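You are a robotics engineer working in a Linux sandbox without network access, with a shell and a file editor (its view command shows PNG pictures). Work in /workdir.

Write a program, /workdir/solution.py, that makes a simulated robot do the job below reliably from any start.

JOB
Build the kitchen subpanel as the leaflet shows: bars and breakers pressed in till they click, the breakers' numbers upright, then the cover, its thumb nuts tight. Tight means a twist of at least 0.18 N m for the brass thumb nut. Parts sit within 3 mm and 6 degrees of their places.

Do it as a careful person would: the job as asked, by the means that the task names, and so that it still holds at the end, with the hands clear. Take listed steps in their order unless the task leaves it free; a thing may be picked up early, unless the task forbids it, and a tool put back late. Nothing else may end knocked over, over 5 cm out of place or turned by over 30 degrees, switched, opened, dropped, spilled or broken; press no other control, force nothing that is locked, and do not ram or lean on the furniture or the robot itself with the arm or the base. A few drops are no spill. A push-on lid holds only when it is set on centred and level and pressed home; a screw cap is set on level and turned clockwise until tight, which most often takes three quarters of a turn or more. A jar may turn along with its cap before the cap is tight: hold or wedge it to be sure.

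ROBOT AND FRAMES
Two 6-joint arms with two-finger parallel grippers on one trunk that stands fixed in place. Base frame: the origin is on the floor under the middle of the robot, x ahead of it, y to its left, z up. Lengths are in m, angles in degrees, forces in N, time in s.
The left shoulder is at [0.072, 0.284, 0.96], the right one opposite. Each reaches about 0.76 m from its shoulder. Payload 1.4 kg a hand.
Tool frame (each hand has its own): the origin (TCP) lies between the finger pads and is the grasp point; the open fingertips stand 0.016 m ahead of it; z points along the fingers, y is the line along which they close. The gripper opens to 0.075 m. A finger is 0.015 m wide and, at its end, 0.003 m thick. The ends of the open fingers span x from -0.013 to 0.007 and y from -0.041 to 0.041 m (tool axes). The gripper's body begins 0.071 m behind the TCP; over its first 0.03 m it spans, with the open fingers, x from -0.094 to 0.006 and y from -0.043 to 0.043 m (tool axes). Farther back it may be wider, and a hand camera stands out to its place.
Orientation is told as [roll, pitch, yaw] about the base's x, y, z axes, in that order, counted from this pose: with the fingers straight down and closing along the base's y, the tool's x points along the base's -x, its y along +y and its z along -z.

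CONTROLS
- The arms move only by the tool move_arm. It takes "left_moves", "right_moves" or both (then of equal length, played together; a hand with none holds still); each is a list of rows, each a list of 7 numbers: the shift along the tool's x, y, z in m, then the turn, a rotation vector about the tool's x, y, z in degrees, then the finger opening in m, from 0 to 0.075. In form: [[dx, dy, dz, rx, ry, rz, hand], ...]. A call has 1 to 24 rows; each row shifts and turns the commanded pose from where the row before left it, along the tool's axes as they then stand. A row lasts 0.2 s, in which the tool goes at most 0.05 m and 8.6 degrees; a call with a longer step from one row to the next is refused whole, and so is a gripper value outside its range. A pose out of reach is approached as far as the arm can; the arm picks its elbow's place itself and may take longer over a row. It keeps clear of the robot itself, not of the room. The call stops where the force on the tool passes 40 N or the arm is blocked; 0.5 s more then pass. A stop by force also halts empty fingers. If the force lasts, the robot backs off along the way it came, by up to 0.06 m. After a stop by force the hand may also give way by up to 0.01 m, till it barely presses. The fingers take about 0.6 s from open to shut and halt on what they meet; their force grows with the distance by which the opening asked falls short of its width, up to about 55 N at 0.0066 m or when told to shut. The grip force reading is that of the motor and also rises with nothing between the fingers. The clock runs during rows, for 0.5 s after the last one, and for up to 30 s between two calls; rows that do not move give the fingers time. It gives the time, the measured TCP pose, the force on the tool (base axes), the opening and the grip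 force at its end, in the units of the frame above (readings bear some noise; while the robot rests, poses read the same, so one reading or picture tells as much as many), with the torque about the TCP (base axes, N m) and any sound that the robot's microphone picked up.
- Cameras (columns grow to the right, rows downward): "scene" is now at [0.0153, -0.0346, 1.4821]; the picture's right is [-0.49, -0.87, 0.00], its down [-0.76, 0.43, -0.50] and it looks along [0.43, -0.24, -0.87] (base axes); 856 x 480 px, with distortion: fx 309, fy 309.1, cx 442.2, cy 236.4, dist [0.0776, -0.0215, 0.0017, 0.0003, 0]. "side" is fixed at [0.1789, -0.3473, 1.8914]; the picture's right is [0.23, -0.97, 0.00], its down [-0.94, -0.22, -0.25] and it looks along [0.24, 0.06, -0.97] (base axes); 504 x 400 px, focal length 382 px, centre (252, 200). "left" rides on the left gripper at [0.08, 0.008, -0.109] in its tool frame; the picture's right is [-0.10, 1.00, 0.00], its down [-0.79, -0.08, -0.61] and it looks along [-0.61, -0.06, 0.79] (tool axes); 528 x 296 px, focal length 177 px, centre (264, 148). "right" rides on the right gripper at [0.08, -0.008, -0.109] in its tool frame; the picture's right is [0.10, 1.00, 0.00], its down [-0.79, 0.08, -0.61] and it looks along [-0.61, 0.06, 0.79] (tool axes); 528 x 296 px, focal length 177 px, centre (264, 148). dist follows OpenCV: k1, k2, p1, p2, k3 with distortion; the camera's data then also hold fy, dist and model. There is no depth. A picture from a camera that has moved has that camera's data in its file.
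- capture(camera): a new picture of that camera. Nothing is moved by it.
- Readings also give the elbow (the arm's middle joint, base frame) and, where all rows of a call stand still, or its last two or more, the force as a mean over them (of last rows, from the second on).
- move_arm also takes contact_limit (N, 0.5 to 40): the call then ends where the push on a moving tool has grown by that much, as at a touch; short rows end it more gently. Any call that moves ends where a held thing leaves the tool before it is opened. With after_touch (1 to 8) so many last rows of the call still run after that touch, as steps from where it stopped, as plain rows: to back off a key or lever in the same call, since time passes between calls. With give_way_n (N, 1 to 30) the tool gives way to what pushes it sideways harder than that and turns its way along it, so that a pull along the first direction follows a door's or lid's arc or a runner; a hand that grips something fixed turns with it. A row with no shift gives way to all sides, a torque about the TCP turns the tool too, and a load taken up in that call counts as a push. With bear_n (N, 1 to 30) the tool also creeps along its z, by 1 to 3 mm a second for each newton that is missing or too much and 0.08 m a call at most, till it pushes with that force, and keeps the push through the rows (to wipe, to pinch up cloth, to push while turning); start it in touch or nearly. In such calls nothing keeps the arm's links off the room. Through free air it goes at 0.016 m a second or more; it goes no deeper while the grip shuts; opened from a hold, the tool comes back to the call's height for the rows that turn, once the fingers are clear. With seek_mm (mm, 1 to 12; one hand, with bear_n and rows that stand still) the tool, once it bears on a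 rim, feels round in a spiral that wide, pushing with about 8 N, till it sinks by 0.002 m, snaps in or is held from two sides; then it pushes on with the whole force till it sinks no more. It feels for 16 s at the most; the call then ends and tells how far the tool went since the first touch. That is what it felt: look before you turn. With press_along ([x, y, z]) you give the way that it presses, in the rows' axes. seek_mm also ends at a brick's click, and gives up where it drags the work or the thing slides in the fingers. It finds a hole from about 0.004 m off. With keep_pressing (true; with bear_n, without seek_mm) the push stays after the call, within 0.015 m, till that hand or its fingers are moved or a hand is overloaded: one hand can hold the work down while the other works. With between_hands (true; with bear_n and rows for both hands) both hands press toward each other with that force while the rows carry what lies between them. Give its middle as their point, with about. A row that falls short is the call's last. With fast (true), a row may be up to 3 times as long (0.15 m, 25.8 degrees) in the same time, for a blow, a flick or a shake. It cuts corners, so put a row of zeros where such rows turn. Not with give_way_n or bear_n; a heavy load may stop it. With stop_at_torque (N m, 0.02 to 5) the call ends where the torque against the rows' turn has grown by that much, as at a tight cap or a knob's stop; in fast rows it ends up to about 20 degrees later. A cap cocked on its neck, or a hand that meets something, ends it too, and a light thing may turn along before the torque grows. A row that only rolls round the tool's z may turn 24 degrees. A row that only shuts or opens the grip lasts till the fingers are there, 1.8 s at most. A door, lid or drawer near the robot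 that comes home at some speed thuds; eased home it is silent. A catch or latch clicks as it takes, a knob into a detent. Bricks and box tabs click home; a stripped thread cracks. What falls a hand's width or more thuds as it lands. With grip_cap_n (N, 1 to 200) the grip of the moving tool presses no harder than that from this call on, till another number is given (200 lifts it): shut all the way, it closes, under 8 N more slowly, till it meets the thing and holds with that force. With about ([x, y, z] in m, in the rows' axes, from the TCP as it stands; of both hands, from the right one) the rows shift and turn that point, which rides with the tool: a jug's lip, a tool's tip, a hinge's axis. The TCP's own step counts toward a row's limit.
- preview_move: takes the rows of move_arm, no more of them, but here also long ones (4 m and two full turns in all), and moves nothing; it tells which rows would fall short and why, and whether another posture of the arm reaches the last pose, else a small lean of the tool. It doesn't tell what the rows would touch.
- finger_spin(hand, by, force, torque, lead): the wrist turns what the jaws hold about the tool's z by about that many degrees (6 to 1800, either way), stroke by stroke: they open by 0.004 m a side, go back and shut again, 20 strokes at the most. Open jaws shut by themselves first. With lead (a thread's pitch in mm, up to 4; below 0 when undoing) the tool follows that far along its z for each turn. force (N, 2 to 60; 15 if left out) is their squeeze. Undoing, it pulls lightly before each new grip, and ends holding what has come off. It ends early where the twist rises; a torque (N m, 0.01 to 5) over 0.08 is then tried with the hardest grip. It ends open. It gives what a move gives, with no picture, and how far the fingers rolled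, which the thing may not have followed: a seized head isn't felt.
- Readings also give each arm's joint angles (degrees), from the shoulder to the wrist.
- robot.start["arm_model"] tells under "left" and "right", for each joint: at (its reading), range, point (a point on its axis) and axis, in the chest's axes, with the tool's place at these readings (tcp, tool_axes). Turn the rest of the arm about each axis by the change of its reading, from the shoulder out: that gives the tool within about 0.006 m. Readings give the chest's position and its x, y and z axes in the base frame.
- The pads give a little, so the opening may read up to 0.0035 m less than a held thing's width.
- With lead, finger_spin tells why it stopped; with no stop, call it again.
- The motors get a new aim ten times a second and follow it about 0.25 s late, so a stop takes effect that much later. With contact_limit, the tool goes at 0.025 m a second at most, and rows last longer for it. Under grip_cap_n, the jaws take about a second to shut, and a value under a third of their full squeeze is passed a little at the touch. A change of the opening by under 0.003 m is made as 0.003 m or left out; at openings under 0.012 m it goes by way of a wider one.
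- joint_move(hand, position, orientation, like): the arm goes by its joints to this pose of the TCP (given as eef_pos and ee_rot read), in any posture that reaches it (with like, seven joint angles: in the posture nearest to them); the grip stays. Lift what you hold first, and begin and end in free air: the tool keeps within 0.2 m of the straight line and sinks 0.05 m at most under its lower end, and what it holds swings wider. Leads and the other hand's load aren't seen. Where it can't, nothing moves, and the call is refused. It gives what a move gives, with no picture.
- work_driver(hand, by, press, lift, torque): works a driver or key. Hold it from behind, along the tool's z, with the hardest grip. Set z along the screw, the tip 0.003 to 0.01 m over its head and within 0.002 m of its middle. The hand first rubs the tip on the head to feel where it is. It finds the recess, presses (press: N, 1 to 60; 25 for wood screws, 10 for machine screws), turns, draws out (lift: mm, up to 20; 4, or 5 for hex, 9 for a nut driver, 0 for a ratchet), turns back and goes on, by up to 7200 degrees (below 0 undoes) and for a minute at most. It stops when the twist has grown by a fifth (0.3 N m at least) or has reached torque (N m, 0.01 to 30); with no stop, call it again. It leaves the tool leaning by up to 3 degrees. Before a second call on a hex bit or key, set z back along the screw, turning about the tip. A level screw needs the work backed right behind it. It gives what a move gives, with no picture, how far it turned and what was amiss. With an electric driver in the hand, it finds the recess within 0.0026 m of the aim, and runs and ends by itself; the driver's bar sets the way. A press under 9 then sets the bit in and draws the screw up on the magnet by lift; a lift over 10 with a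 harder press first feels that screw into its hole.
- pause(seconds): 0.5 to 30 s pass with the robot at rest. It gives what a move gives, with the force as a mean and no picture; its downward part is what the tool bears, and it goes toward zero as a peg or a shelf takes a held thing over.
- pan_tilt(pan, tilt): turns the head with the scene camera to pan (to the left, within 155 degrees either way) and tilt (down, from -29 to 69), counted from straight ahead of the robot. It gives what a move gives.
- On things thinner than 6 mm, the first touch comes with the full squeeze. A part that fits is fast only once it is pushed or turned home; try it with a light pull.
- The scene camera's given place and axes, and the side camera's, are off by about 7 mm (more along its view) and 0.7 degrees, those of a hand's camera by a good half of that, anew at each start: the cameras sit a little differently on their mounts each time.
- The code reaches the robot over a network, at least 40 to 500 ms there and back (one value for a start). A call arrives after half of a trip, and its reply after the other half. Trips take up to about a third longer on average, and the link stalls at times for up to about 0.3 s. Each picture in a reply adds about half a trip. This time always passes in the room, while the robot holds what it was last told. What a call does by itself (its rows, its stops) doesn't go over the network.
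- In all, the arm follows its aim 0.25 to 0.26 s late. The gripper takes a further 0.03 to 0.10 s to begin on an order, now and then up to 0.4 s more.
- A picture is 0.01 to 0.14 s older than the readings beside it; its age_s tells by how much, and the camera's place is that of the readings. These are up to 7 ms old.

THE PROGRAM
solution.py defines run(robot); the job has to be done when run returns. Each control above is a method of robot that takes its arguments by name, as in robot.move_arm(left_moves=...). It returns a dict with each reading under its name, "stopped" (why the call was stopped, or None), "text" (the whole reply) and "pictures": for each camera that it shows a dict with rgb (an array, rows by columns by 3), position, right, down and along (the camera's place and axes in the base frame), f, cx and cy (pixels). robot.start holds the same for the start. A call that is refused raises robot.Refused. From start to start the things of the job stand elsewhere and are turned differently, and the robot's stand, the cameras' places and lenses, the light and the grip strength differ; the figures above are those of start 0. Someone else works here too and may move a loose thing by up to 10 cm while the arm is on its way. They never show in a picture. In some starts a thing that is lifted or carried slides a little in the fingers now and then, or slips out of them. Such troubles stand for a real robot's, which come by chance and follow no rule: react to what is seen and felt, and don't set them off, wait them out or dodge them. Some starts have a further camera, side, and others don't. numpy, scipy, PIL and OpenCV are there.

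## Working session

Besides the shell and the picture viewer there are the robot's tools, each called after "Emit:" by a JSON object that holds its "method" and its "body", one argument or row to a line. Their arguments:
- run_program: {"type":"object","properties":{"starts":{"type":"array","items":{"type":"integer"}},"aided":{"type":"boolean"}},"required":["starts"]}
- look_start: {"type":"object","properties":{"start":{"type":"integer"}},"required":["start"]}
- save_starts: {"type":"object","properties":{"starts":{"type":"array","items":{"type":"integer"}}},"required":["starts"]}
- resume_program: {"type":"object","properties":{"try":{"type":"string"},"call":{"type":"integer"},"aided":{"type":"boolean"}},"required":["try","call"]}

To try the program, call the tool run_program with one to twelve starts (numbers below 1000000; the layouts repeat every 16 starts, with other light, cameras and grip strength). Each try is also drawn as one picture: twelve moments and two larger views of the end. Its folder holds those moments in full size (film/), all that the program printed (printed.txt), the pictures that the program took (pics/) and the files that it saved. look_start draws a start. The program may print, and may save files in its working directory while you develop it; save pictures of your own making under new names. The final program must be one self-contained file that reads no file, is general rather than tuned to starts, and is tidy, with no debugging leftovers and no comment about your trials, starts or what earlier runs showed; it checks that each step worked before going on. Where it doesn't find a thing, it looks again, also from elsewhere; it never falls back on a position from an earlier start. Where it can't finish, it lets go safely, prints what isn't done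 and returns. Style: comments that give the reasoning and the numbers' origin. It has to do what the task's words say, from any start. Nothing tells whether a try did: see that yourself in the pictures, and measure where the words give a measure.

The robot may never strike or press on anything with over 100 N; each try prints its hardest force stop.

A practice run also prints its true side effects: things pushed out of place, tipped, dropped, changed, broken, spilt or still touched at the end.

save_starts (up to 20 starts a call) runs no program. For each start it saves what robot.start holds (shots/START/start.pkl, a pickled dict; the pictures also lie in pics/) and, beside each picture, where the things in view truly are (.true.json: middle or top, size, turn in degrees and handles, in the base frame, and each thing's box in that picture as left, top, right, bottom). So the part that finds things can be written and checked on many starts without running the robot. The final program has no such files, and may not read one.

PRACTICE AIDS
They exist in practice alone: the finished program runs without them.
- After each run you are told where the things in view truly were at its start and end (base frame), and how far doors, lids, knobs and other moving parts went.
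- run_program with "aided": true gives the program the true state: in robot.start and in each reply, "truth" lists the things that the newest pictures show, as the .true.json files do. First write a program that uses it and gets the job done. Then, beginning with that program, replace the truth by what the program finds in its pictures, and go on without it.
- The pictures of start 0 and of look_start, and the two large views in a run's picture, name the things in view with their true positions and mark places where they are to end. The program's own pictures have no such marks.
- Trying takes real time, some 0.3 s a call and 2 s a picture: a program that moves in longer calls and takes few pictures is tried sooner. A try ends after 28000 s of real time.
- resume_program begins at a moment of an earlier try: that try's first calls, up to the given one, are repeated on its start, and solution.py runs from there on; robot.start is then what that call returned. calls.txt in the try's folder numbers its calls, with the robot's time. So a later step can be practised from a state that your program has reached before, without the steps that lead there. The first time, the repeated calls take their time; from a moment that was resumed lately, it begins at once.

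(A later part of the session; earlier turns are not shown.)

```bash
cd /workdir; cat src/work.py | sed -n 1,420p
```

```text
from plan import *


def widest(cell, thing, tools, width, most=0.02):
    """The widest opening, up to most beyond the thing's width, at which the gripper keeps clear at these poses."""
    openings = np.minimum(width + np.arange(most, 0.005, -0.002), 0.075)
    gaps = np.array([hand_gap(np.array(tools), opening, cell.solids(thing)[1:]).min() for opening in openings])
    return openings[np.argmax(np.minimum(gaps, 0.004) + 0.3 * openings - 10 * np.maximum(0.001 - gaps, 0))]


def approach(cell, thing, T, width, opening):
    """The pose just clear of a thing from which the gripper has the most room on its way to the grasp T."""
    ways = np.array([mix * np.array([0, 0, 1]) - (1 - mix) * T[:3, 2] for mix in (1, 0.67, 0.33, 0)])
    ways = pose(ways[:, None] / np.linalg.norm(ways, axis=1)[:, None, None] * np.arange(0.004, 0.041, 0.004)[:, None]) @ T
    way = max(ways, key=lambda tools: np.minimum(hand_gap(tools, opening, cell.solids()[1:]), 0.008).sum())
    clear = hand_gap(way, max(width - 0.008, 0), [(thing.kind.blocks, thing.T)]) > 0.006
    return way[max(clear.argmax(), 2) if clear.any() else -1]


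def look_closely(cell, arm, thing):
    """Brings the map of a thing and its neighbours, and the tool's place among them, up to date.

    If the thing isn't there, it is looked for elsewhere, and the answer is False."""
    cam = arm.picture()
    snap(cell, ("close", cell.things.index(thing)))  #dev
    located = cell.locate(arm, cam)
    claim(cell, cam, thing)
    if weigh_poses(cell, arm, cam, thing, [thing.T])[1][0] < 400:
        # It is hidden from here: the hand looks from above, and comes back.
        joints = arm.joints()
        note("hidden")  #dev
        look_again(cell, arm, thing, thing.middle)
        cell.travel(arm, joints)
        cell.locate(arm, arm.picture())
        return thing.T is not None
    if not (examine(cell, arm, cam, thing) or examine(cell, arm, cam, thing, 0.13) or thing.resting and examine_askew(cell, arm, cam, thing)):
        cell.phantoms.append((thing.name, thing.middle))
        look_again(cell, arm, thing, thing.middle)
        return False
    if thing.resting:
        # That the thing rests on the bench tells the camera's height and tilt, also where the box is out of sight.
        shapes, things = cell.scene(cam, arm)
        k = things.index(thing)
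        fit = Fit(cam, shapes, [k, 0] if located else [k], [k], diagonal(loose(0.002, 0.3), planar(thing.T, 0.003, rad(2))), BENCH, False)
        thing.T = fit.things[k][1]
        arm.believe(cam.T)
        note("close", "located" if located else "", cell.last_locate[0], "%.2f" % cell.last_locate[1], fmt(cell.last_locate[2][:3]), fmt(fit.x[:3] * 1e3))  #dev
    for other in cell.things:
        if other is not thing and other.T is not None and not other.home and np.linalg.norm(other.middle - thing.middle) < 0.13:
            old = other.T
            fit = cell.refit(arm, cam, other, 0.003, 3)
            if fit.share.max() < 0.45:
                other.T = old
                # A neighbour in good view that doesn't match may lie another way, and so be in the fingers' way.
                if fit.count > 100 and other.name != "cover":
                    examine(cell, arm, cam, other, 0.03)
    return True


def moved(A, B):
    """Whether two poses differ by more than a plan's slack."""
    return np.linalg.norm((A - B)[:3, 3]) > 0.015 or np.linalg.norm((A - B)[:3, :3]) > 0.3


def take(cell, arm, thing, g):
    """Picks a thing up with its grasp number g. Returns False if a look shows that the plan no longer holds."""
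    G, width, planned = thing.kind.tools[g], thing.kind.widths[g], thing.T
    arm.grip(widest(cell, thing, [planned @ G], width))
    cell.travel(arm, arm.solve(lookout(planned @ G))[0])
    if not look_closely(cell, arm, thing):
        thing.blame(g, 1.0)
        return False
    thing.T = min(thing.T @ thing.kind.turns, key=lambda T: np.linalg.norm(T - planned))
    T = thing.T @ G
    opening = widest(cell, thing, [T], width)
    if moved(T, planned @ G) or not np.isfinite(strain(*arm.solve(T), 0.5)) or hand_gap(T[None], opening, cell.solids(thing)[1:])[0] < 0:
        note("replan", fmt(six(inv(planned) @ thing.T)), strain(*arm.solve(T), 0.5))  #dev
        thing.blame(g, 0.2)
        return False
    arm.grip(opening)
    hover = approach(cell, thing, T, width, opening)
    arm.line(hover, speed=0.06)
    arm.settle(hover, 0.0018, PAD, tries=3)
    arm.line(T, speed=0.04)
    if arm.settle(T, 0.0018, PAD, 0.8) < 0.005:
        arm.grip(0)
    note("gripped", fmt(six(inv(T) @ arm.tool())), "w %.1f of %.1f, open %.0f" % (arm.width * 1e3, width * 1e3, opening * 1e3), fmt((hover - T)[:3, 3] * 1e3, 0))  #dev
    # The pads give by up to 3.5 mm.
    if not -0.005 < arm.width - width < 0.002:
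        arm.grip(opening)
        arm.line(hover, lookout(T))
        thing.lead = 0.0
        raise Setback("the fingers missed")
    # The pads have turned and pushed the thing's faces into line with their own.
    off = inv(T) @ arm.tool()
    cell.held, cell.origin, arm.load = thing, thing.T if thing.resting else None, arm.width
    cell.grasp = cell.anchor = G @ pose(off[:3, 3] * (1, 0, 1), rot(1, logm(off[:3, :3])[1]))
    cell.down, cell.slid = -T[2, :3], False
    arm.line(up(arm.tool(), 0.03))
    return True


def drag(cell, thing, after, start, end):
    """Draws a thing over the bench with the shut fingertips on its top, from start to end, towards the pose after."""
    planned = thing.T
    cost, arm, tools, tip = drag_hand(cell, np.linspace(start, end, 3), cell.solids(thing))
    note("drag", thing.name, "%.1f" % cost, arm.hand, fmt(start[:2] * 1e3, 0), fmt((end - start)[:2] * 1e3, 0))  #dev
    arm.grip(0)
    cell.travel(arm, arm.solve(lookout(tools[0]))[0])
    if not look_closely(cell, arm, thing):
        return
    thing.T = min(thing.T @ thing.kind.turns, key=lambda T: np.linalg.norm(T - planned))
    if moved(thing.T, planned):
        return
    shift = pose(apply(thing.T @ inv(planned), start) - start)
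    tools, thing.pulled = shift @ tools, thing.pulled + 1
    # Pads grip a little better than the bench does, so a push of a few times its weight takes the thing along.
    force = {"ground bar": 7, "green breaker": 5}.get(thing.name, 3) + min(thing.pulled, 4)
    way = (end - start) / np.linalg.norm(end - start)
    arm.settle(arm.over(tools[0], 0.008, tip), 0.002, tip, turn=0.01)
    arm.push((0, 0, -force), tip, arm.lower(tools[0], tip))
    arm.line(*tools[1:], speed=0.04, touch=True, bend=arm.bend(force * (0.5 * way - (0, 0, 1)), tip))
    thing.T = shift @ after
    arm.relax()
    arm.line(up(arm.tool(), 0.02), lookout(arm.tool()))
    cam = arm.picture()
    cell.locate(arm, cam)
    if not examine(cell, arm, cam, thing, 0.05):
        look_again(cell, arm, thing, (start + end) / 2)


def watch(cell, arm, T):
    """Looks at the held thing and the box. Returns the thing's shift and turn from pose T, and whether it showed."""
    cam = arm.picture()
    snap(cell, "watch")  #dev
    share = refit_held(cell, arm, cam)
    cell.locate(arm, cam)
    miss = offset(T, arm.tool() @ inv(cell.grasp))
    note("watch", mmd(miss), "held %.2f" % share, fmt(six(inv(cell.anchor) @ cell.grasp)), "slid" * cell.slid, cell.last_locate[0], "%.2f" % cell.last_locate[1], truly(cell, cell.held, arm.tool() @ inv(cell.grasp)))  #dev
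    cell.scene(cam, arm); show(cell, cam, [cell.held.T], cell.held)  #dev
    return miss, share > 0.1


def align(cell, arm, T, height, within, turn=0.03, tries=5):
    """Brings the held thing to where it will sink by this height to pose T, by pictures of it and of the box."""
    for k in range(tries + 1):
        hover = arm.over(T @ cell.grasp, height, cell.foot)
        if k and arm.settle(hover, within, cell.foot, turn=turn, tries=0) < within:
            return
        if k < tries:
            arm.settle(hover, 0.7 * within, cell.foot, turn=turn)
            if not watch(cell, arm, hover @ inv(cell.grasp))[1]:
                raise Setback("the camera doesn't see what the hand holds")


def carry(cell, arm, poses, fees, entry, height):
    """Takes the held thing to about this height over that of the poses which suits the grasp best, and returns the pose."""
    there, solids = None, cell.solids()
    for _ in range(4):
        tools = poses @ cell.grasp
        cost = fees + strain(*arm.solve(tools), 0.5)
        if entry is not None:
            cost += strain(*arm.solve(entry @ tools), 0.3) / 2 + squint(tools, solids)
        some = np.isfinite(cost)
        if some.any():
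            cost[some] += tightness([arm], tools[some], np.full(some.sum(), arm.width), solids, SWING * (entry is None))[0]
        if not np.isfinite(cost.min()):
            break
        if there is not None and cost[there] < cost.min() + 1.5:
            return poses[there]
        there = cost.argmin()
        note("carry to", there, "%.1f" % cost[there])  #dev
        goal = arm.solve(up(tools[there], height) if entry is None else arm.over(tools[there], height, cell.foot))[0]
        cell.travel(arm, goal, detour(cell, arm, goal))
        watch(cell, arm, poses[there])
    raise Setback("the grasp doesn't suit the place")


def touch_down(cell, arm, T, force):
    """Lowers the held thing to pose T and lets it bear with a force. Returns its shift and turn from T."""
    joints = arm.lower(T @ cell.grasp, cell.foot)
    pre = offset(T, arm.tool() @ inv(cell.grasp))  #dev
    arm.push((0, 0, -force), cell.foot, joints)
    mid = offset(T, arm.tool() @ inv(cell.grasp))  #dev
    arm.relax()
    note("down", mmd(pre), mmd(mid), mmd(offset(T, arm.tool() @ inv(cell.grasp))))  #dev
    return offset(T, arm.tool() @ inv(cell.grasp))


def let_go(cell, arm, T):
    """Opens the fingers on the held thing, which comes to rest at T, and draws the hand away."""
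    thing, tool, width = cell.held, arm.tool(), arm.width + 0.001
    opening = widest(cell, thing, [tool], width, 0.014)
    cell.held, thing.T = None, T
    arm.grip(opening)
    arm.line(approach(cell, thing, tool, width, opening), lookout(tool), speed=0.06)


def put_down(cell, arm, T):
    """Sets the held thing on the bench: at pose T, or elsewhere if there is none or the way it is held doesn't allow that."""
    thing = cell.held
    stops, tolls = stops_for(cell, thing)
    # Held so that it can't be set on any face, it is let go with its lowest corner, or the fingers', just over the bench.
    tools = pose(stops[::7, None, :3, 3], rot(2, rad([-60, 0, 60])) @ rot(1, rad(-30)) @ DOWN).reshape(-1, 4, 4)
    balls = cell.balls(arm)
    tools[:, 2, 3] += BENCH + 0.002 - (apply(tools, balls[:, :3])[..., 2] - balls[:, 3]).min(1)
    if T is not None:
        stops, tolls = np.concatenate([[T], stops]), np.r_[0, 4 + tolls + np.linalg.norm(stops - T, axis=(1, 2))]
    stops, tolls = np.concatenate([stops, tools @ inv(cell.grasp)]), np.r_[tolls, np.full(len(tools), 30)]
    for _ in range(3):
        T = carry(cell, arm, stops, tolls, None, 0.03)
        arm.settle(arm.over(T @ cell.grasp, 0.012, cell.foot), 0.003, cell.foot, turn=0.06)
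        miss = touch_down(cell, arm, T, 2.0)
        if miss[2] < 0.012:
            break
        # Something is in the way there.
        tolls = tolls + 20 * (np.linalg.norm((stops - T)[:, :3, 3], axis=1) < 0.06)
    let_go(cell, arm, pose(miss[:3] * (1, 1, 0)) @ T)
    if not thing.resting:
        look_again(cell, arm, thing, thing.middle)


def sweep(cell, arm, rake, thing, shove):
    """Pushes a thing that the fingers can't reach with the part that they hold, and puts that back."""
    for height in (0.05, 0.025):
        options = rakings(cell, thing, rake, shove, cell.grasp[None], [arm])
        if not options:
            raise Setback("the grasp doesn't suit the stroke")
        way = options[0][3]
        note("rake", "over" if height > .03 else "down", "%.1f" % options[0][0], fmt(apply(inv(cell.box), thing.middle)[:2] * 1e3, 0), fmt((way[-1] - way[0])[:2, 3] * 1e3, 0))  #dev
        cell.travel(arm, arm.solve(up(way[0] @ cell.grasp, height))[0])
        watch(cell, arm, way[0])
    tools, tip = way @ cell.grasp, apply(inv(cell.grasp), rake.kind.outline[(rake.kind.outline @ way[0, 2, :3]).argmin()])
    arm.settle(arm.over(tools[0], 0.018, tip), 0.002, tip, turn=0.02)
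    arm.lower(tools[0], tip)
    note("rake down", mmd(offset(tools[0], arm.tool(), tip)))  #dev
    # It slides on the bench under a light push, and stops where the arm gives by more than pushing a part takes.
    for T in tools[1:]:
        arm.line(T, speed=0.05, touch=True, bend=arm.bend((0, 0, -1), tip))
        note("raked", mmd(offset(T, arm.tool(), tip)))  #dev
        if np.linalg.norm(offset(T, arm.tool(), tip)[:3]) > 0.016:
            break
    shift = (apply(arm.tool(), tip) - apply(tools[0], tip)) * (1, 1, 0)
    thing.T, centre = pose(shift) @ thing.T, thing.middle + 0.7 * shift
    arm.relax()
    arm.line(up(arm.tool(), 0.03))
    watch(cell, arm, way[-1])
    try:
        put_down(cell, arm, cell.origin)
    finally:
        thing.T, thing.strayed = None, True
    look_again(cell, arm, thing, centre)


def fingertips(cell, thing, S):
    """The arm, opening, tool pose and point between the fingertips that press hardest on a part in its seat S.

    The tips stand side by side along the box, and the hand leans about that line, so both bear and the part can't tip.
    The wrist sets the limit, so the push should slant away from the arm: from the part's near side, astride a toggle."""
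    if "bar" in thing.name:
        half, spots = 0.007, [(-0.002, y, 0.024, 0.008) for y in (0, 0.005, -0.005, 0.01, -0.01)]
    else:
        half, spots = 0.0195, [(x, 0, NOSE / 1000, 0.012) for x in (0.001, 0.004, 0.007)]
        spots += [(x, 0, NOSE / 1000, thing.kind.size[1] - 0.007) for x in (-0.005, -0.011)]
    yaws, leans, points = (v.ravel() for v in np.mgrid[-30:31:5, -70:31:2, :len(spots)])
    R, spots, openings = S[:3, :3] @ rot(2, rad(yaws)) @ rot(1, rad(leans)) @ DOWN, np.array(spots)[points, :3], np.array(spots)[points, 3]
    low = FINGERS[((R @ FINGERS[:, :3].T)[:, 2] - FINGERS[:, 3]).argmin(1)]
    tips = low[:, :3] * (1, 0, 1) - low[:, 3:4] * R[:, 2]
    tools, ways, options = pose(apply(S, spots) - (R @ tips[..., None])[..., 0], R), -spots / spots[:, 2:] @ S[:3, :3].T, []
    # A slanting push loses some of its force to the seat's walls; both tips have to stand on the part's top.
    fees = crowding(hand_gap(up(tools, 0.004), openings, cell.solids()) + 0.001) + 3 * np.linalg.norm(ways[:, :2], axis=1)
    fees[np.abs(spots[:, 0]) + (openings / 2 + 0.001) * np.abs(np.sin(rad(yaws))) > half - 0.002] = np.inf
    for arm in cell.arms:
        joints, spare = arm.solve(tools)
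        bends = np.abs(ways[:, None] @ jacobian(arm.hand, joints, tips)[:, :3] / STIFFNESS)[:, 0]
        cost = strain(joints, spare) + 500 * bends.max(1) + 100 * bends.sum(1) + 200 * bends[:, 4:].sum(1) + np.where(spare > 0.011, 0, 9)
        options += zip(cost + fees, [arm] * len(R), openings, tools, tips)
    note("fingertip cost %.1f" % min(o[0] for o in options), fmt(spots[np.argmin([o[0] for o in options]) % len(R)] * 1e3, 0), yaws[np.argmin([o[0] for o in options]) % len(R)])  #dev
    cost, *best = min(options, key=lambda option: option[0])
    if not np.isfinite(cost):
        raise Setback("no room to press it")
    return best


def force_home(cell, arm, thing, S, tip, joints):
    """Presses harder and harder from these joint readings, till one more latch holds. Returns whether that came about.

    The push has to aim at the middle of the part's foot. Its line is uncertain, so its aim sweeps across that."""
    latched, way = cell.robot.latched, S[:3, 3] - apply(arm.tool(), tip)
    outward, along = np.array([np.cos(joints[0]), np.sin(joints[0]), 0]), S[:3, thing.kind.size[:2].argmax()]
    across = np.cross(along, (0, 0, min(thing.kind.size.min() / 4, 0.0055)))
    sweep = np.array([(0, 0), (0, 1), (0, -1), (1, -1), (1, 1), (0, 0)]) @ (0.005 * np.sign(along @ outward) * along, across)
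    for share, wide in ((0.5, 1), (0.8, 1), (1, 1), (1, 1.5)):
        # The joints' friction turns the push outward by about 4 degrees.
        ways = (way + wide * sweep) / -way[2] - 0.07 * outward
        # At 11.5 degrees of bend in a joint the arm stops as blocked, and at 40 N by force.
        most = ways * np.minimum(rad(10.3) / np.abs(arm.bend(ways, tip)).max(1, keepdims=True), 30)
        with contextlib.suppress(Stopped):
            arm.push([*share * most, 0.2 * most[0]], tip, joints, 0.07)
        slid = (apply(arm.tool(), tip) - S[:3, 3] + way)[:2]
        note("press", "%.1f" % (share * -most[0, 2]), fmt(way * 1e3, 0), fmt(slid * 1e3), fmt(share * -most[:5, 2], 0), arm.reply["stopped"], "snap" * (cell.robot.latched > latched))  #dev
        if cell.robot.latched > latched or np.linalg.norm(slid) > 0.01:
            break
    return cell.robot.latched > latched


def press(cell, thing, S):
    """Presses a part into its seat S with the fingertips on its top. Returns whether it has clicked.

    One that turns out to stand askew is left so; one that is known to is pressed as the last resort."""
    known, thing.T = [] if on_seat(thing, S) else [thing.T], S
    arm, opening, T, tip = fingertips(cell, thing, S)
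    arm.grip(opening)
    cell.travel(arm, arm.solve(arm.over(T, 0.025, tip))[0])
    cam = arm.picture()
    snap(cell, ("press", cell.things.index(thing)))  #dev
    cell.locate(arm, cam)
    claim(cell, cam, thing)
    # A bar that stands on its pocket's rim looks much like one in it, since its screws repeat every 10 mm.
    # So does a breaker that has jumped one end onto the tray's rim, since its top stays where it was.
    if "bar" in thing.name:
        starts = [S @ pose((0, y, abs(y) / 4)) for y in (0, 0.007, -0.007)]
    else:
        starts = [*lookalikes(thing, [S], cam), *[S @ pose((0.015 * s, 0, 0.0035), rot(1, -rad(8) * s)) for s in (1, -1)]]
    for shift, turn in ((0.002, 2), (0.005, 4)):
        poses, merits, borne = judge(cell, arm, cam, thing, [*starts, *known], shift, turn)
        best = merits.argmax()
        note("seated", fmt(six(inv(S) @ poses[best])), *[fmt(v, 2) for v in cell.last_judge[::2]], borne[best], arm.hand, "lean %.0f" % np.degrees(np.arccos(-T[2, 2])), truly(cell, thing, poses[best]))  #dev
        if borne[best]:
            break
    show(cell, cam, [poses[best]], thing)  #dev
    thing.T = poses[best] if borne[best] else grope(cell, arm, cam, thing, [*known, S])
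    if thing.T is None or not on_seat(thing, S, 2.5 if known else 1.3):
        return False
    # A hard landing may have been enough.
    if cell.robot.latched > len(cell.clicked):
        return True
    along, start = S[:3, thing.kind.size[:2].argmax()], pose(offset(S, thing.T, apply(inv(S) @ T, tip))[:3]) @ T
    miss = offset(S, thing.T)[:3] @ along - LOOKS_FARTHER * ("breaker" in thing.name)
    arm.settle(arm.over(start, 0.011, tip), 0.0012, tip, turn=0.01)
    joints = arm.lower(start, tip)
    arm.push((0, 0, -4), tip, joints)
    # Tips that stop high have landed on the toggle.
    before, ready = arm.tool(), offset(start, arm.tool(), tip)[2] < 0.004
    note("landed", mmd(offset(start, arm.tool(), tip)))  #dev
    if ready and abs(miss) > 0.0028:
        # A part that far off may stand on the funnel's rim, and would shoot away: it is first drawn along under a light push.
        arm.push(-4.5 * np.sign(miss) * along - (0, 0, 6), tip, joints)
        arm.push((0, 0, -4), tip, joints)
        note("drawn %.1f" % (offset(before, arm.tool(), tip)[:3] @ along * 1e3))  #dev
        if abs(offset(before, arm.tool(), tip)[:3] @ along) > 0.002 or abs(miss) > 0.011:
            thing.T, ready = S, False
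    clicked = ready and force_home(cell, arm, thing, S, tip, joints)
    arm.relax()
    arm.line(up(arm.tool(), 0.025))
    return clicked


def stand_up(cell, arm, S):
    """Lets a tilted bar drop between the barely opened fingers, and tips it onto its foot with the near one."""
    cell.held.T, cell.held = S, None
    arm.grip(0.018)
    arm.grip(0.028)
    tool = arm.tool()
    tip = apply(tool, (0, -0.014 * np.sign(tool[:3, 1] @ S[:3, 0]), 0.015))
    # The fingertip stops 2 mm short of the upright bar's face; the hand leans on a little, for the sake of its reach.
    end = pose(apply(S, (-0.009, apply(inv(S), tip)[1], 0.017)), expm(-rad(4) * S[:3, 1])) @ pose(-tip) @ tool
    arm.line(end, speed=0.025, touch=True)
    note("stood up", mmd(offset(end, arm.tool())), fmt(apply(inv(S), tip) * 1e3), "spare %.0f" % (arm.solve(up(end, 0.012))[1] * 1e3))  #dev
    arm.line(up(end, 0.012), lookout(end), speed=0.06)


def fit_bar(cell, arm, thing, S):
    goal = carry(cell, arm, *goals_for(cell, thing.name, S), 0.025)
    # Tilted, it is drawn against the pocket's near wall, or its far edge would fall on the funnel.
    tilted = goal[2, 2] < 0.999
    bearing = (0, 0, -3.5) - 2 * tilted * S[:3, 0]
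    for _ in range(3):
        align(cell, arm, goal, 0.012, 0.0015, thing.kind.size[1] / 2.4, 3)
        joints, ends = arm.lower(goal @ cell.grasp, cell.foot), []
        # The bar is worked to and fro along its length. In the pocket it then moves only by what the arm gives.
        for forces in ((0, 4), (-4,), (4,), (0,)):
            arm.push(bearing + np.outer(forces, S[:3, 1]), cell.foot, joints, 0.04)
            ends.append(apply(arm.tool(), cell.foot) @ S[:3, 1])
        arm.relax()
        note("worked", fmt((np.array(ends) - S[:3, 3] @ S[:3, 1]) * 1e3))  #dev
        # The pocket's funnel takes each end of the bar from 3.2 mm off.
        miss = watch(cell, arm, goal)[0]
        across = abs(miss[0] - 0.001 * tilted) + abs(miss[5]) * thing.kind.size[1] / 2
        if ends[2] - ends[1] < 0.0085 and abs(ends[2] - ends[0]) < 0.0035 and across < 0.0035 and np.abs(miss[1:3]).max() < 0.007:
            return (stand_up if tilted else let_go)(cell, arm, S)
        arm.line(arm.over(goal @ cell.grasp, 0.014, cell.foot))
    raise Setback("the bar doesn't find its pocket")


def slip_between(cell, arm, S, side):
    """Two neighbours leave a breaker 0.8 mm a side. So it goes in rolled: low edge first, then sliding down one of them."""
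    low, toward = apply(inv(cell.grasp), (0, side * 0.0123, 0)), side * S[:3, 1]
    for _ in range(4):
        start = rolled(S, side, 0.004, 7, 0.004)
        align(cell, arm, start, 0.017, 0.0015, 0.04, 3)
        arm.lower(start @ cell.grasp, low)
        note("edge down", fmt(six(inv(start) @ arm.tool() @ inv(cell.grasp))))  #dev
        if offset(start @ cell.grasp, arm.tool(), low)[2] < 0.0035:
            arm.line(rolled(S, side, 0.006, 7) @ cell.grasp, speed=0.01, touch=True, bend=arm.bend(2 * toward - (0, 0, 0.5), low))
            note("edge across", fmt(six(inv(rolled(S, side, 0.006, 7)) @ arm.tool() @ inv(cell.grasp))))  #dev
            arm.line(*[rolled(S, side, *step) @ cell.grasp for step in ((0.009, 2.5), (0.02, 2), (0.028, 1))], speed=0.02, touch=True,
                     bend=arm.bend(toward - (0, 0, 1), low))
            note("between", mmd(offset(rolled(S, side, 0.028, 1), arm.tool() @ inv(cell.grasp))))  #dev
            if offset(rolled(S, side, 0.028, 1) @ cell.grasp, arm.tool(), low)[2] < 0.007:
                return
        arm.line(arm.over(start @ cell.grasp, 0.02, low), speed=0.05)
    raise Setback("the breaker doesn't get between its neighbours")


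def fit_breaker(cell, arm, thing, S):
    sides = neighbours(cell, S, thing.kind.size[1])
    # Two neighbours that look farther as well take up half of that error.
    seen = S @ pose((LOOKS_FARTHER / max(len(sides), 1), 0, 0))
    carry(cell, arm, *goals_for(cell, thing.name, S), 0.06 if sides else 0.03)
```

```bash
cd /workdir; cat src/work.py | sed -n 420,815p
```

```text
    carry(cell, arm, *goals_for(cell, thing.name, S), 0.06 if sides else 0.03)
    if len(sides) == 2:
        slip_between(cell, arm, seen, sides[0])
        watch(cell, arm, seen)
    elif sides:
        beside = seen @ pose((0, -0.007 * sides[0], 0.025)) @ cell.grasp
        arm.line(up(beside, 0.047))
        arm.settle(up(beside, 0.047), 0.003, cell.foot, tries=2)
        arm.line(beside, speed=0.05)
    # Over a neighbour the fingers can't go all the way down: from there the breaker slides.
    solids = cell.solids()
    height = next((h for h in np.arange(0, 0.03, 0.001) if hand_gap(up(seen, h)[None] @ cell.grasp, arm.width + 0.008, solids)[0] > 0.001), 0.03)
    # Two neighbours guide it sideways, and would be levered out if it were moved against them.
    end, free = up(seen, height), np.array([1, 0, 1, 0, 1, 0]) if len(sides) == 2 else np.ones(6)
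    for k in range(5):
        if len(sides) == 2:
            arm.slide([up(end, h) @ cell.grasp for h in (0.02,) * bool(k) + (0.014, 0.008, 0.004, 0.001, 0)], cell.foot, free)
        else:
            align(cell, arm, end, 0.008 if sides else 0.022, 0.0013, 0.02, 3)
            if height > 0.004:
                arm.lower(end @ cell.grasp, cell.foot)
            else:
                touch_down(cell, arm, end, 2.0)
        # The tray's funnel takes the breaker from 3.2 mm off, less what the picture is out by, and less if it has far to fall.
        miss = watch(cell, arm, end)[0] * free
        if abs(miss[0]) < 0.0022 - 0.06 * (height + miss[2]) + 0.0005 * k and abs(miss[1]) < 0.003 and miss[2] < 0.004 + 0.0005 * k:
            arm.relax()
            return let_go(cell, arm, S)
    raise Setback("the breaker doesn't find its place")


def fit_cover(cell, arm, thing, S):
    carry(cell, arm, *goals_for(cell, thing.name, S), 0.045)
    top, angles = up(S, (STUD_TIP - RIM) / 1000), np.arange(0, 4.1 * np.pi, np.pi / 6)
    for _ in range(4):
        align(cell, arm, top, 0.01, 0.0012, 0.12, 4)
        note("aligned", mmd(offset(top, arm.tool() @ inv(cell.grasp))))  #dev
        for radius in (0, 0.002, 0.004):
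            if radius:
                # It rests on a stud's tip: it feels round under a light push, till the hole comes by.
                spiral = np.c_[np.cos(angles), np.sin(angles), 0 * angles] * np.linspace(radius - 0.002, radius, len(angles))[:, None]
                arm.line(*pose(spiral) @ up(top, -0.003) @ cell.grasp, speed=0.012, touch=True, bend=arm.bend((0, 0, -1), cell.foot))
                note("spiral", radius, mmd(offset(top, arm.tool() @ inv(cell.grasp))))  #dev
            elif touch_down(cell, arm, up(top, -0.004), 1.0)[2] > 0.0045:
                continue
            if offset(top, arm.tool() @ inv(cell.grasp))[2] < -0.0015:
                arm.line(S @ cell.grasp, speed=0.02, touch=True, bend=arm.bend((0, 0, -1), cell.foot))
                if watch(cell, arm, S)[0][2] < 0.0045:
                    return let_go(cell, arm, S)
        arm.line(up(arm.tool(), 0.008), arm.over(top @ cell.grasp, 0.015, cell.foot), speed=0.04)
        watch(cell, arm, top)
    raise Setback("the cover doesn't find its studs")


def check_cover(cell, thing, S):
    """Looks from both sides whether the cover lies on the box's rim."""
    thing.T, misses = S, []
    for arm, y in zip(cell.arms, (0.1, -0.1)):
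        for cam in hand_view(cell, arm, (-0.03, y, 0.06), (-0.2, y, 0.2)):
            # The cover hides most of the box, so it is fitted together with the camera.
            shapes, things = cell.scene(cam, arm)
            k, tracked = things.index(thing), [n for n, t in enumerate(things) if t in (None, thing) or t.home]
            fit = Fit(cam, shapes, tracked, [k], diagonal(loose(0.003, 0.5), planar(S, 0.002, rad(1), rad(2))), BENCH)
            if fit.share[k] > 0.4:
                misses.append(np.linalg.norm(offset(S, fit.things[k][1], (-0.03, y, 0))[:3]))
            note("cover", fmt(six(inv(S) @ fit.things[k][1])), fmt(fit.share[[0, k]], 2), fmt(np.array(misses) * 1e3), truly(cell, thing, S))  #dev
            show(cell, cam, [fit.things[k][1]], thing)  #dev
    # Its holes' play makes up to 2 mm of that; on a stud's tip it would be 16 mm high.
    thing.T = S if np.mean(misses or 1) < 0.004 else None
    return thing.T is not None


def best_stroke(cell, thing, S):
    """The arm and the tool poses of the longest clockwise stroke round a stud, the hand leaning about its closing axis."""
    grasps = thing.kind.tools[thing.kind.final & (thing.kind.tools[:, 1, 1] > 0)]
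    tools = up(S, 0.002) @ pose(R=rot(2, -rad(np.arange(0, 360, 5)))) @ grasps[:, None]
    flat, solids, options = tools.reshape(-1, 4, 4), cell.solids(thing), []
    gap = np.minimum(hand_gap(flat, 0.026, solids), hand_gap(flat, 0.044, solids))
    for arm in cell.arms:
        joints, spare = arm.solve(flat)
        cost = np.where((gap > 0.003) & (spare > 0.016), strain(joints, spare, 1.5), np.inf).reshape(len(grasps), -1)
        for row, way in zip(np.tile(cost, 2), np.tile(tools, (1, 2, 1, 1))):
            for first in np.nonzero(np.isinf(row[:-1]) & np.isfinite(row[1:]))[0][:2] + 1:
                count = np.isinf(np.r_[row[first:], np.inf]).argmax()
                options.append((count - row[first:first + count].mean(), arm, way[first:first + count]))
    return max(options, key=lambda option: option[0], default=(0, None, None))[1:]


def nut_height(cell, arm, thing, way):
    """Goes to look at a nut from the start of its stroke. Returns how far it stands over the cover."""
    S = thing.T
    cell.travel(arm, arm.solve(lookout(way[0]))[0])
    cam = arm.picture()
    cell.locate(arm, cam)
    shapes, things = cell.scene(cam, arm)
    k = things.index(thing)
    fit = Fit(cam, shapes, [k], [k], diagonal(np.zeros((6, 0)), np.diag([0.0003, 0.0003, 0.005, 0.005, 0.005, 0])), BENCH)
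    note("nut height", fmt(fit.x[6:9] * 1e3), "%.2f" % fit.share[k], cell.last_locate[0], "%.2f" % cell.last_locate[1], truly(cell, thing, S))  #dev
    show(cell, cam, [fit.things[k][1]], thing)  #dev
    return fit.x[8]


def stroke(arm, thing, way, squeeze, twist, turning):
    """Grips a nut and turns it along the way till the twist grows by so much. Returns whether it did."""
    arm.grip(0, grip_cap_n=squeeze)
    if not 0.021 < arm.width < 0.028:
        arm.grip(0.044, grip_cap_n=200)
        thing.T, thing.turned = None, 0
        raise Setback("no nut between the fingers")
    start, tight = arm.tool(), False
    try:
        arm.follow(arm.solve(way[1:])[0], touch=True, turning=turning, stop_at_torque=twist)
    except Stopped as stop:
        tight = "torque" in str(stop)
        if not tight:
            raise
    finally:
        note("stroke", squeeze, tight, "w %.1f f %.0f" % (arm.width * 1e3, arm.reply[arm.hand + "_gripper_force"]), "tz %.2f" % arm.reply[arm.hand + "_torque"][2], fmt(six(inv(way[-1]) @ arm.tool())), arm.reply.get("heard"))  #dev
        k = np.linalg.norm(way - arm.tool(), axis=(1, 2)).argmin()
        thing.turned += 5 * k
        arm.grip(0.044, grip_cap_n=200)
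    arm.follow(arm.solve(way[k::-1])[0])
    return tight


def tighten(cell, thing, S):
    """Runs a nut down its stud and tightens it. Returns whether it is tight on the cover."""
    arm, way = best_stroke(cell, thing, S)
    if arm is None:
        return False
    arm.grip(0.044)
    thing.T = S
    before = nut_height(cell, arm, thing, way)
    arm.line(up(way[0], 0.025), up(way[0], THREAD * max(1 - thing.turned / 360 / TURNS, 0)), speed=0.06)
    most, firm, done = thing.turned + 360 * (TURNS + 3), False, False
    while not done and thing.turned < most:
        here = up(way, THREAD * max(1 - thing.turned / 360 / TURNS, 0))
        # Squeezed with 25 N the pads slip at about 0.35 N m, which spares the thread when the nut comes home at speed.
        # Then the full grip and a slow turn have to meet 0.3 N m at once: well over the 0.18 asked for.
        tight = stroke(arm, thing, here[:6], 200, 0.3, 8) if firm else stroke(arm, thing, here, 25, 0.2, 37)
        done, firm = firm and tight, tight
    note("turned", thing.turned, done)  #dev
    arm.line(up(arm.tool(), 0.025))
    # A nut that binds early stands high. The height seen is off by up to 3 mm, but by the same before and after.
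    after = nut_height(cell, arm, thing, way)
    return done and (thing.turned > 180 * TURNS or after < 0.0025 or before - after > 0.003)


def fit_nut(cell, arm, thing, S):
    """The nut takes its stud from 2.5 mm off, but along the line of sight a picture of it is out by up to 6 mm.

    So it is first set on the stud's tip with its hole well aside, and then at one spot after another till it sinks lower."""
    end = carry(cell, arm, *goals_for(cell, thing.name, S), 0.03)
    depth, sight = (STUD_TIP - RIM - 2) / 1000 - THREAD, (end @ cell.grasp @ arm.mount - end)[:3, 3]
    along, steep = sight * (1, 1, 0) / np.linalg.norm(sight[:2]), sight[2] ** 2 / (sight @ sight)
    tip, error = -np.inf, 0.0
    for spot in ((0, 5), (0, 0), (2, 0), (-2, 0), (1, -2), (1, 2), (4.5, 0), (-4, 0), (0, 0)):
        aim = pose(np.array(spot) / 1000 @ (along, np.cross(along, (0, 0, 1))) + (0, 0, error)) @ end
        align(cell, arm, up(aim, depth), 0.008, 0.001, 0.01, 3)
        felt = touch_down(cell, arm, aim, 1.0)[2] - depth
        # Two touches are compared by the joints alone, since each picture shifts the heights a little.
        height = apply(forward(arm.hand, arm.read), PAD)[2]
        note("felt", spot, "%.1f %.1f" % (felt * 1e3, (height - tip) * 1e3), "elev %.0f" % np.degrees(np.arcsin(steep ** .5)))  #dev
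        if height > tip:
            tip, error = height, np.clip(error + felt, -0.004, 0.003) * steep
        # One that is lower may also have slipped down beside the stud, 11 mm off or more.
        elif height < tip - 0.0045 and np.linalg.norm(watch(cell, arm, end)[0][:2]) < 0.007:
            return let_go(cell, arm, end)
        arm.line(up(arm.tool(), 0.008 + tip - height), speed=0.04)
    raise Setback("the nut doesn't find its stud")


# For each sort of part: how it is brought onto its seat, and how it is made fast there.
METHODS = dict(bar=(fit_bar, press), breaker=(fit_breaker, press), cover=(fit_cover, check_cover), nut=(fit_nut, tighten))


def transfer(cell, thing, steps, finish):
    """Carries out a plan as long as it holds. In its last step the held thing goes to the function finish, if there is one."""
    note("plan", thing.name, desc(thing, steps))  #dev
    thing.T = steps[0][2]
    for left, (arm, g, start, goal) in enumerate(steps, 1 - len(steps)):
        try:
            if thing.T is None or moved(thing.T, start) or not take(cell, arm, thing, g):
                return
            # Each use makes a grasp a little dearer, so that plans can't go round in a circle.
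            thing.blame(g, 0.1)
            if left or finish is None:
                put_down(cell, arm, goal)
            else:
                finish(cell, arm, thing)
        except Setback:
            thing.blame(g, 1.5)
            raise


def by_pull(cell, thing, without=(), most=np.inf):
    """The move that drags a breaker to where it is easier to take, if that costs less than most.

    The metal parts cling to the bench more than to a fingertip."""
    pull = thing.resting and "breaker" in thing.name and plan_pull(cell, thing, without, most - thing.pulled)
    return functools.partial(drag, cell, thing, *pull) if pull else None


def clear_for(cell, thing, other, spared):
    """The move that takes another part away from a thing, if there is one."""
    stops = stops_for(cell, other, avoid=[(thing.middle, 0.2), (other.middle, 0.1)])
    return next_move(cell, [other], (*stops, None), spared=(*spared, thing)) if len(spared) < 2 and other not in spared else None


def by_rake(cell, thing, spared):
    """The move that pushes a thing nearer with another part, or makes way for that; if there is one."""
    if not thing.resting or thing.name == "cover" or not (raking := plan_raking(cell, thing)):
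        return None
    shove, rake, steps = raking
    note("raking", thing.name, fmt(shove[2] * 1e3, 0), fmt(shove[0][:2], 2), [t.name for t in shove[3]])  #dev
    if shove[3]:
        return next(filter(None, (clear_for(cell, thing, other, spared) for other in shove[3])), None)
    return functools.partial(transfer, cell, rake, steps, functools.partial(sweep, thing=thing, shove=shove))


def next_move(cell, things, goals, finish=None, spared=()):
    """The move that best helps one of the things towards the goal poses, as a function to call; None if there is none."""
    cost, steps, thing = min(((*plan(cell, t, *goals), t) for t in things), key=lambda option: option[0])
    if steps:
        hardship = effort(cell, thing, thing.T, cell.solids(thing))
        note("next", thing.name, "%.1f %.1f" % (cost, hardship))  #dev
        move = hardship > 4 and by_pull(cell, thing, most=hardship) or hardship > 7 and by_rake(cell, thing, spared)
        return move or functools.partial(transfer, cell, thing, steps, finish)
    if move := next(filter(None, (by_rake(cell, t, spared) for t in things if behind(cell, t))), None):
        return move
    # Rather than pull a thing awkwardly, room is made for it.
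    for most in (5, np.inf):
        if move := next(filter(None, (by_pull(cell, t, most=most) for t in things)), None):
            return move
        # That neighbour goes whose absence, with that of the nearer ones, frees it.
        for t in things if len(spared) < 2 else ():
            others = [o for o in cell.things if o.T is not None and not o.home and o is not t and o not in spared and o.name != "cover"]
            others = sorted(others, key=lambda o: np.linalg.norm(o.middle - t.middle))[:5]
            for k, other in enumerate(others):
                if most == 5 and plan(cell, t, *goals, without=others[:k + 1])[1] or by_pull(cell, t, others[:k + 1], most):
                    if move := clear_for(cell, t, other, spared):
                        return move
    return next(filter(None, (by_rake(cell, t, spared) for t in things if not behind(cell, t))), None)


def choose(cell, name, S):
    """The next move for a part of this name and its seat S, or None."""
    loose = [t for t in cell.things if t.T is not None and not t.home]
    # What lies behind the box, or badly and can't be dragged, is fetched first: that takes the empty box, or a bar as a rake.
    bench, box, *fixed = cell.solids(*[t for t in loose if t.name != "cover"])
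    built = [block("steel", 100, 150, (0, STUD_TIP + 5))], cell.box
    for t in loose:
        urgent = t.name != name and (behind(cell, t) or t.resting and t.name.endswith(("bar", "nut")))
        if urgent and effort(cell, t, t.T, [bench, built if behind(cell, t) else box, *fixed]) > 4:
            if move := next_move(cell, [t], (*stops_for(cell, t), None)):
                return move
    things = [t for t in loose if t.name == name]
    # One that is in the box already would be in another's way.
    things = [t for t in things if not t.resting] or things
    return next_move(cell, things, goals_for(cell, name, S), functools.partial(METHODS[name.split()[-1]][0], S=S)) if things else None


def recover(cell):
    """Frees the hand after a setback: what it has lost is looked for, and what it holds is put back."""
    arm, thing, cell.arm.load = cell.arm, cell.held, 0.0
    arm.relax()
    where = arm.tool()
    arm.line(up(where, 0.04), speed=0.06)
    if thing and arm.width < 0.005:
        cell.held = None
        look_again(cell, arm, thing, where[:3, 3])
    elif thing:
        arm.load = arm.width
        put_down(cell, arm, cell.origin)


def on_seat(thing, S, slack=1.0):
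    """Whether a thing stands on the seat S, or up its stud, give or take what a picture from afar leaves open.

    A bar or breaker may be off along its length, with one end on the rim: from there it can be drawn in."""
    miss = min((offset(S, T) for T in thing.T @ thing.kind.turns), key=lambda miss: np.linalg.norm(miss[3:]))
    allowed, long = np.array([0.005, 0.005, 0.009, 0.15, 0.15, 0.2]), thing.kind.size[:2].argmax()
    if thing.name.endswith(("bar", "breaker")):
        allowed[[long, 4 - long]] = 0.028, 0.28
    return np.linalg.norm(miss / allowed) < slack


def open_seats(cell):
    """The leaflet's parts that are not fitted, each with its seat."""
    return [(name, cell.box @ S) for name, S in LEAFLET if not any(t.home and np.allclose(t.T, cell.box @ S) for t in cell.things)]


def mend(cell, near):
    """A latch has let go since the work at this place began: presses the likeliest part again."""
    # The part that has just clicked is less likely than its neighbours, and so is one that has been pressed in vain.
    thing = min(cell.clicked, key=lambda t: (np.linalg.norm(t.T[:3, 3] - near) or 0.045) + 0.08 * t.pressed)
    S, thing.pressed = thing.T, thing.pressed + 1
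    note("MEND", thing.name, fmt(S[:2, 3] * 1e3, 0))  #dev
    try:
        press(cell, thing, S)
    finally:
        # One that has jumped off its seat is fitted anew; one that merely doesn't show is taken to be there still.
        thing.home = thing.T is None or on_seat(thing, S)
        thing.T = S if thing.home else thing.T


def search_anew(cell, name):
    """Forgets what is known of the loose parts of this name, and looks for them. One that doesn't show keeps its last place."""
    things = [t for t in cell.things if t.name == name and not t.home]
    known, cell.phantoms = [t.T for t in things], []
    for t in things:
        t.T, t.mishaps, t.strayed = None, 0.0, True
    survey(cell)
    for t, T in zip(things, known):
        if t.T is None and T is not None and all(o.T is None or np.linalg.norm((o.T - T)[:3, 3]) > 0.02 for o in things):
            t.T = T


def install(cell, name, S):
    """Brings a part of this name to its seat S and makes it fast, deciding anew after every move. Returns whether that worked."""
    troubled, done, vain, searches = False, False, 0, 0
    for _ in range(50):
        try:
            if troubled:
                recover(cell)
            troubled = False
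            save(cell, name)  #dev
            if done and cell.robot.latched >= len(cell.clicked):
                return True
            if done:
                mend(cell, S[:3, 3])
                continue
            things = [t for t in cell.things if t.name == name and not t.home and t.T is not None]
            thing = next((t for t in things if on_seat(t, S, 2.5)), None)
            # A part that is askew, or has been pressed thrice in vain, is set in afresh if it can be. A nut is never pulled at.
            fresh = not thing or "nut" not in name and (vain > 2 or not on_seat(thing, S))
            if move := fresh and choose(cell, name, S):
                vain = 0
                move()
            elif thing:
                vain += 1
                done = METHODS[name.split()[-1]][1](cell, thing, S)
                if done:
                    thing.T, thing.home = S, True
                    continue
                note("NOT FAST", name)  #dev
                if thing.T is None:
                    look_again(cell, cell.arm, thing, S[:3, 3])
            elif (searches := searches + 1) < 5:
                note("NO MOVE", name, len(things))  #dev
                search_anew(cell, name)
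            if searches == 5 or vain > 9:
                break
        except (Setback, cell.robot.Refused, np.linalg.LinAlgError) as setback:
            note("SETBACK", name, setback)  #dev
            troubled = True
        except (TypeError, ValueError, IndexError, AttributeError, KeyError, NameError, StopIteration):  #dev
            note("CRASH", name, crashed(), loud=True); troubled = True  #dev
    return False


def begin(cell):
    """Finds the box, calibrates both arms on it and finds the parts. Returns whether there is a box."""
    cell.things = [Thing(name) for name in TELLTALE for part, _ in LEAFLET if part == name]
    cams = [find_box(cell)]
    if cell.box is not None:
        for arm in cell.arms:
            cams += cell.calibrate(arm)
        survey(cell, cams)
    return cell.box is not None


def stand_down(cell):
    """Puts down what a hand may still hold, and takes both hands away."""
    for step in (recover, recover, *[functools.partial(Cell.park, arm=arm) for arm in cell.arms * 2]):
        if cell.held or step is not recover:
            with contextlib.suppress(Setback, cell.robot.Refused):
                step(cell)


def run(robot):
    cv2.setNumThreads(1)
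    cell = Cell(robot)
    try:
        # A few rounds to spare, for parts that come loose again.
        for _ in range(len(LEAFLET) + 4 if begin(cell) else 0):
            if not open_seats(cell) or not install(cell, *open_seats(cell)[0]):
                break
    except (Setback, robot.Refused) as setback:
        print("Stopped:", setback)
    stand_down(cell)
    left = [name for name, _ in (LEAFLET if cell.box is None else open_seats(cell))]
    left += ["a bar or breaker has come loose"] * (cell.robot.latched < len(cell.clicked))
    print("Not done: " + ", ".join(left) if left else "The subpanel is built.")
```

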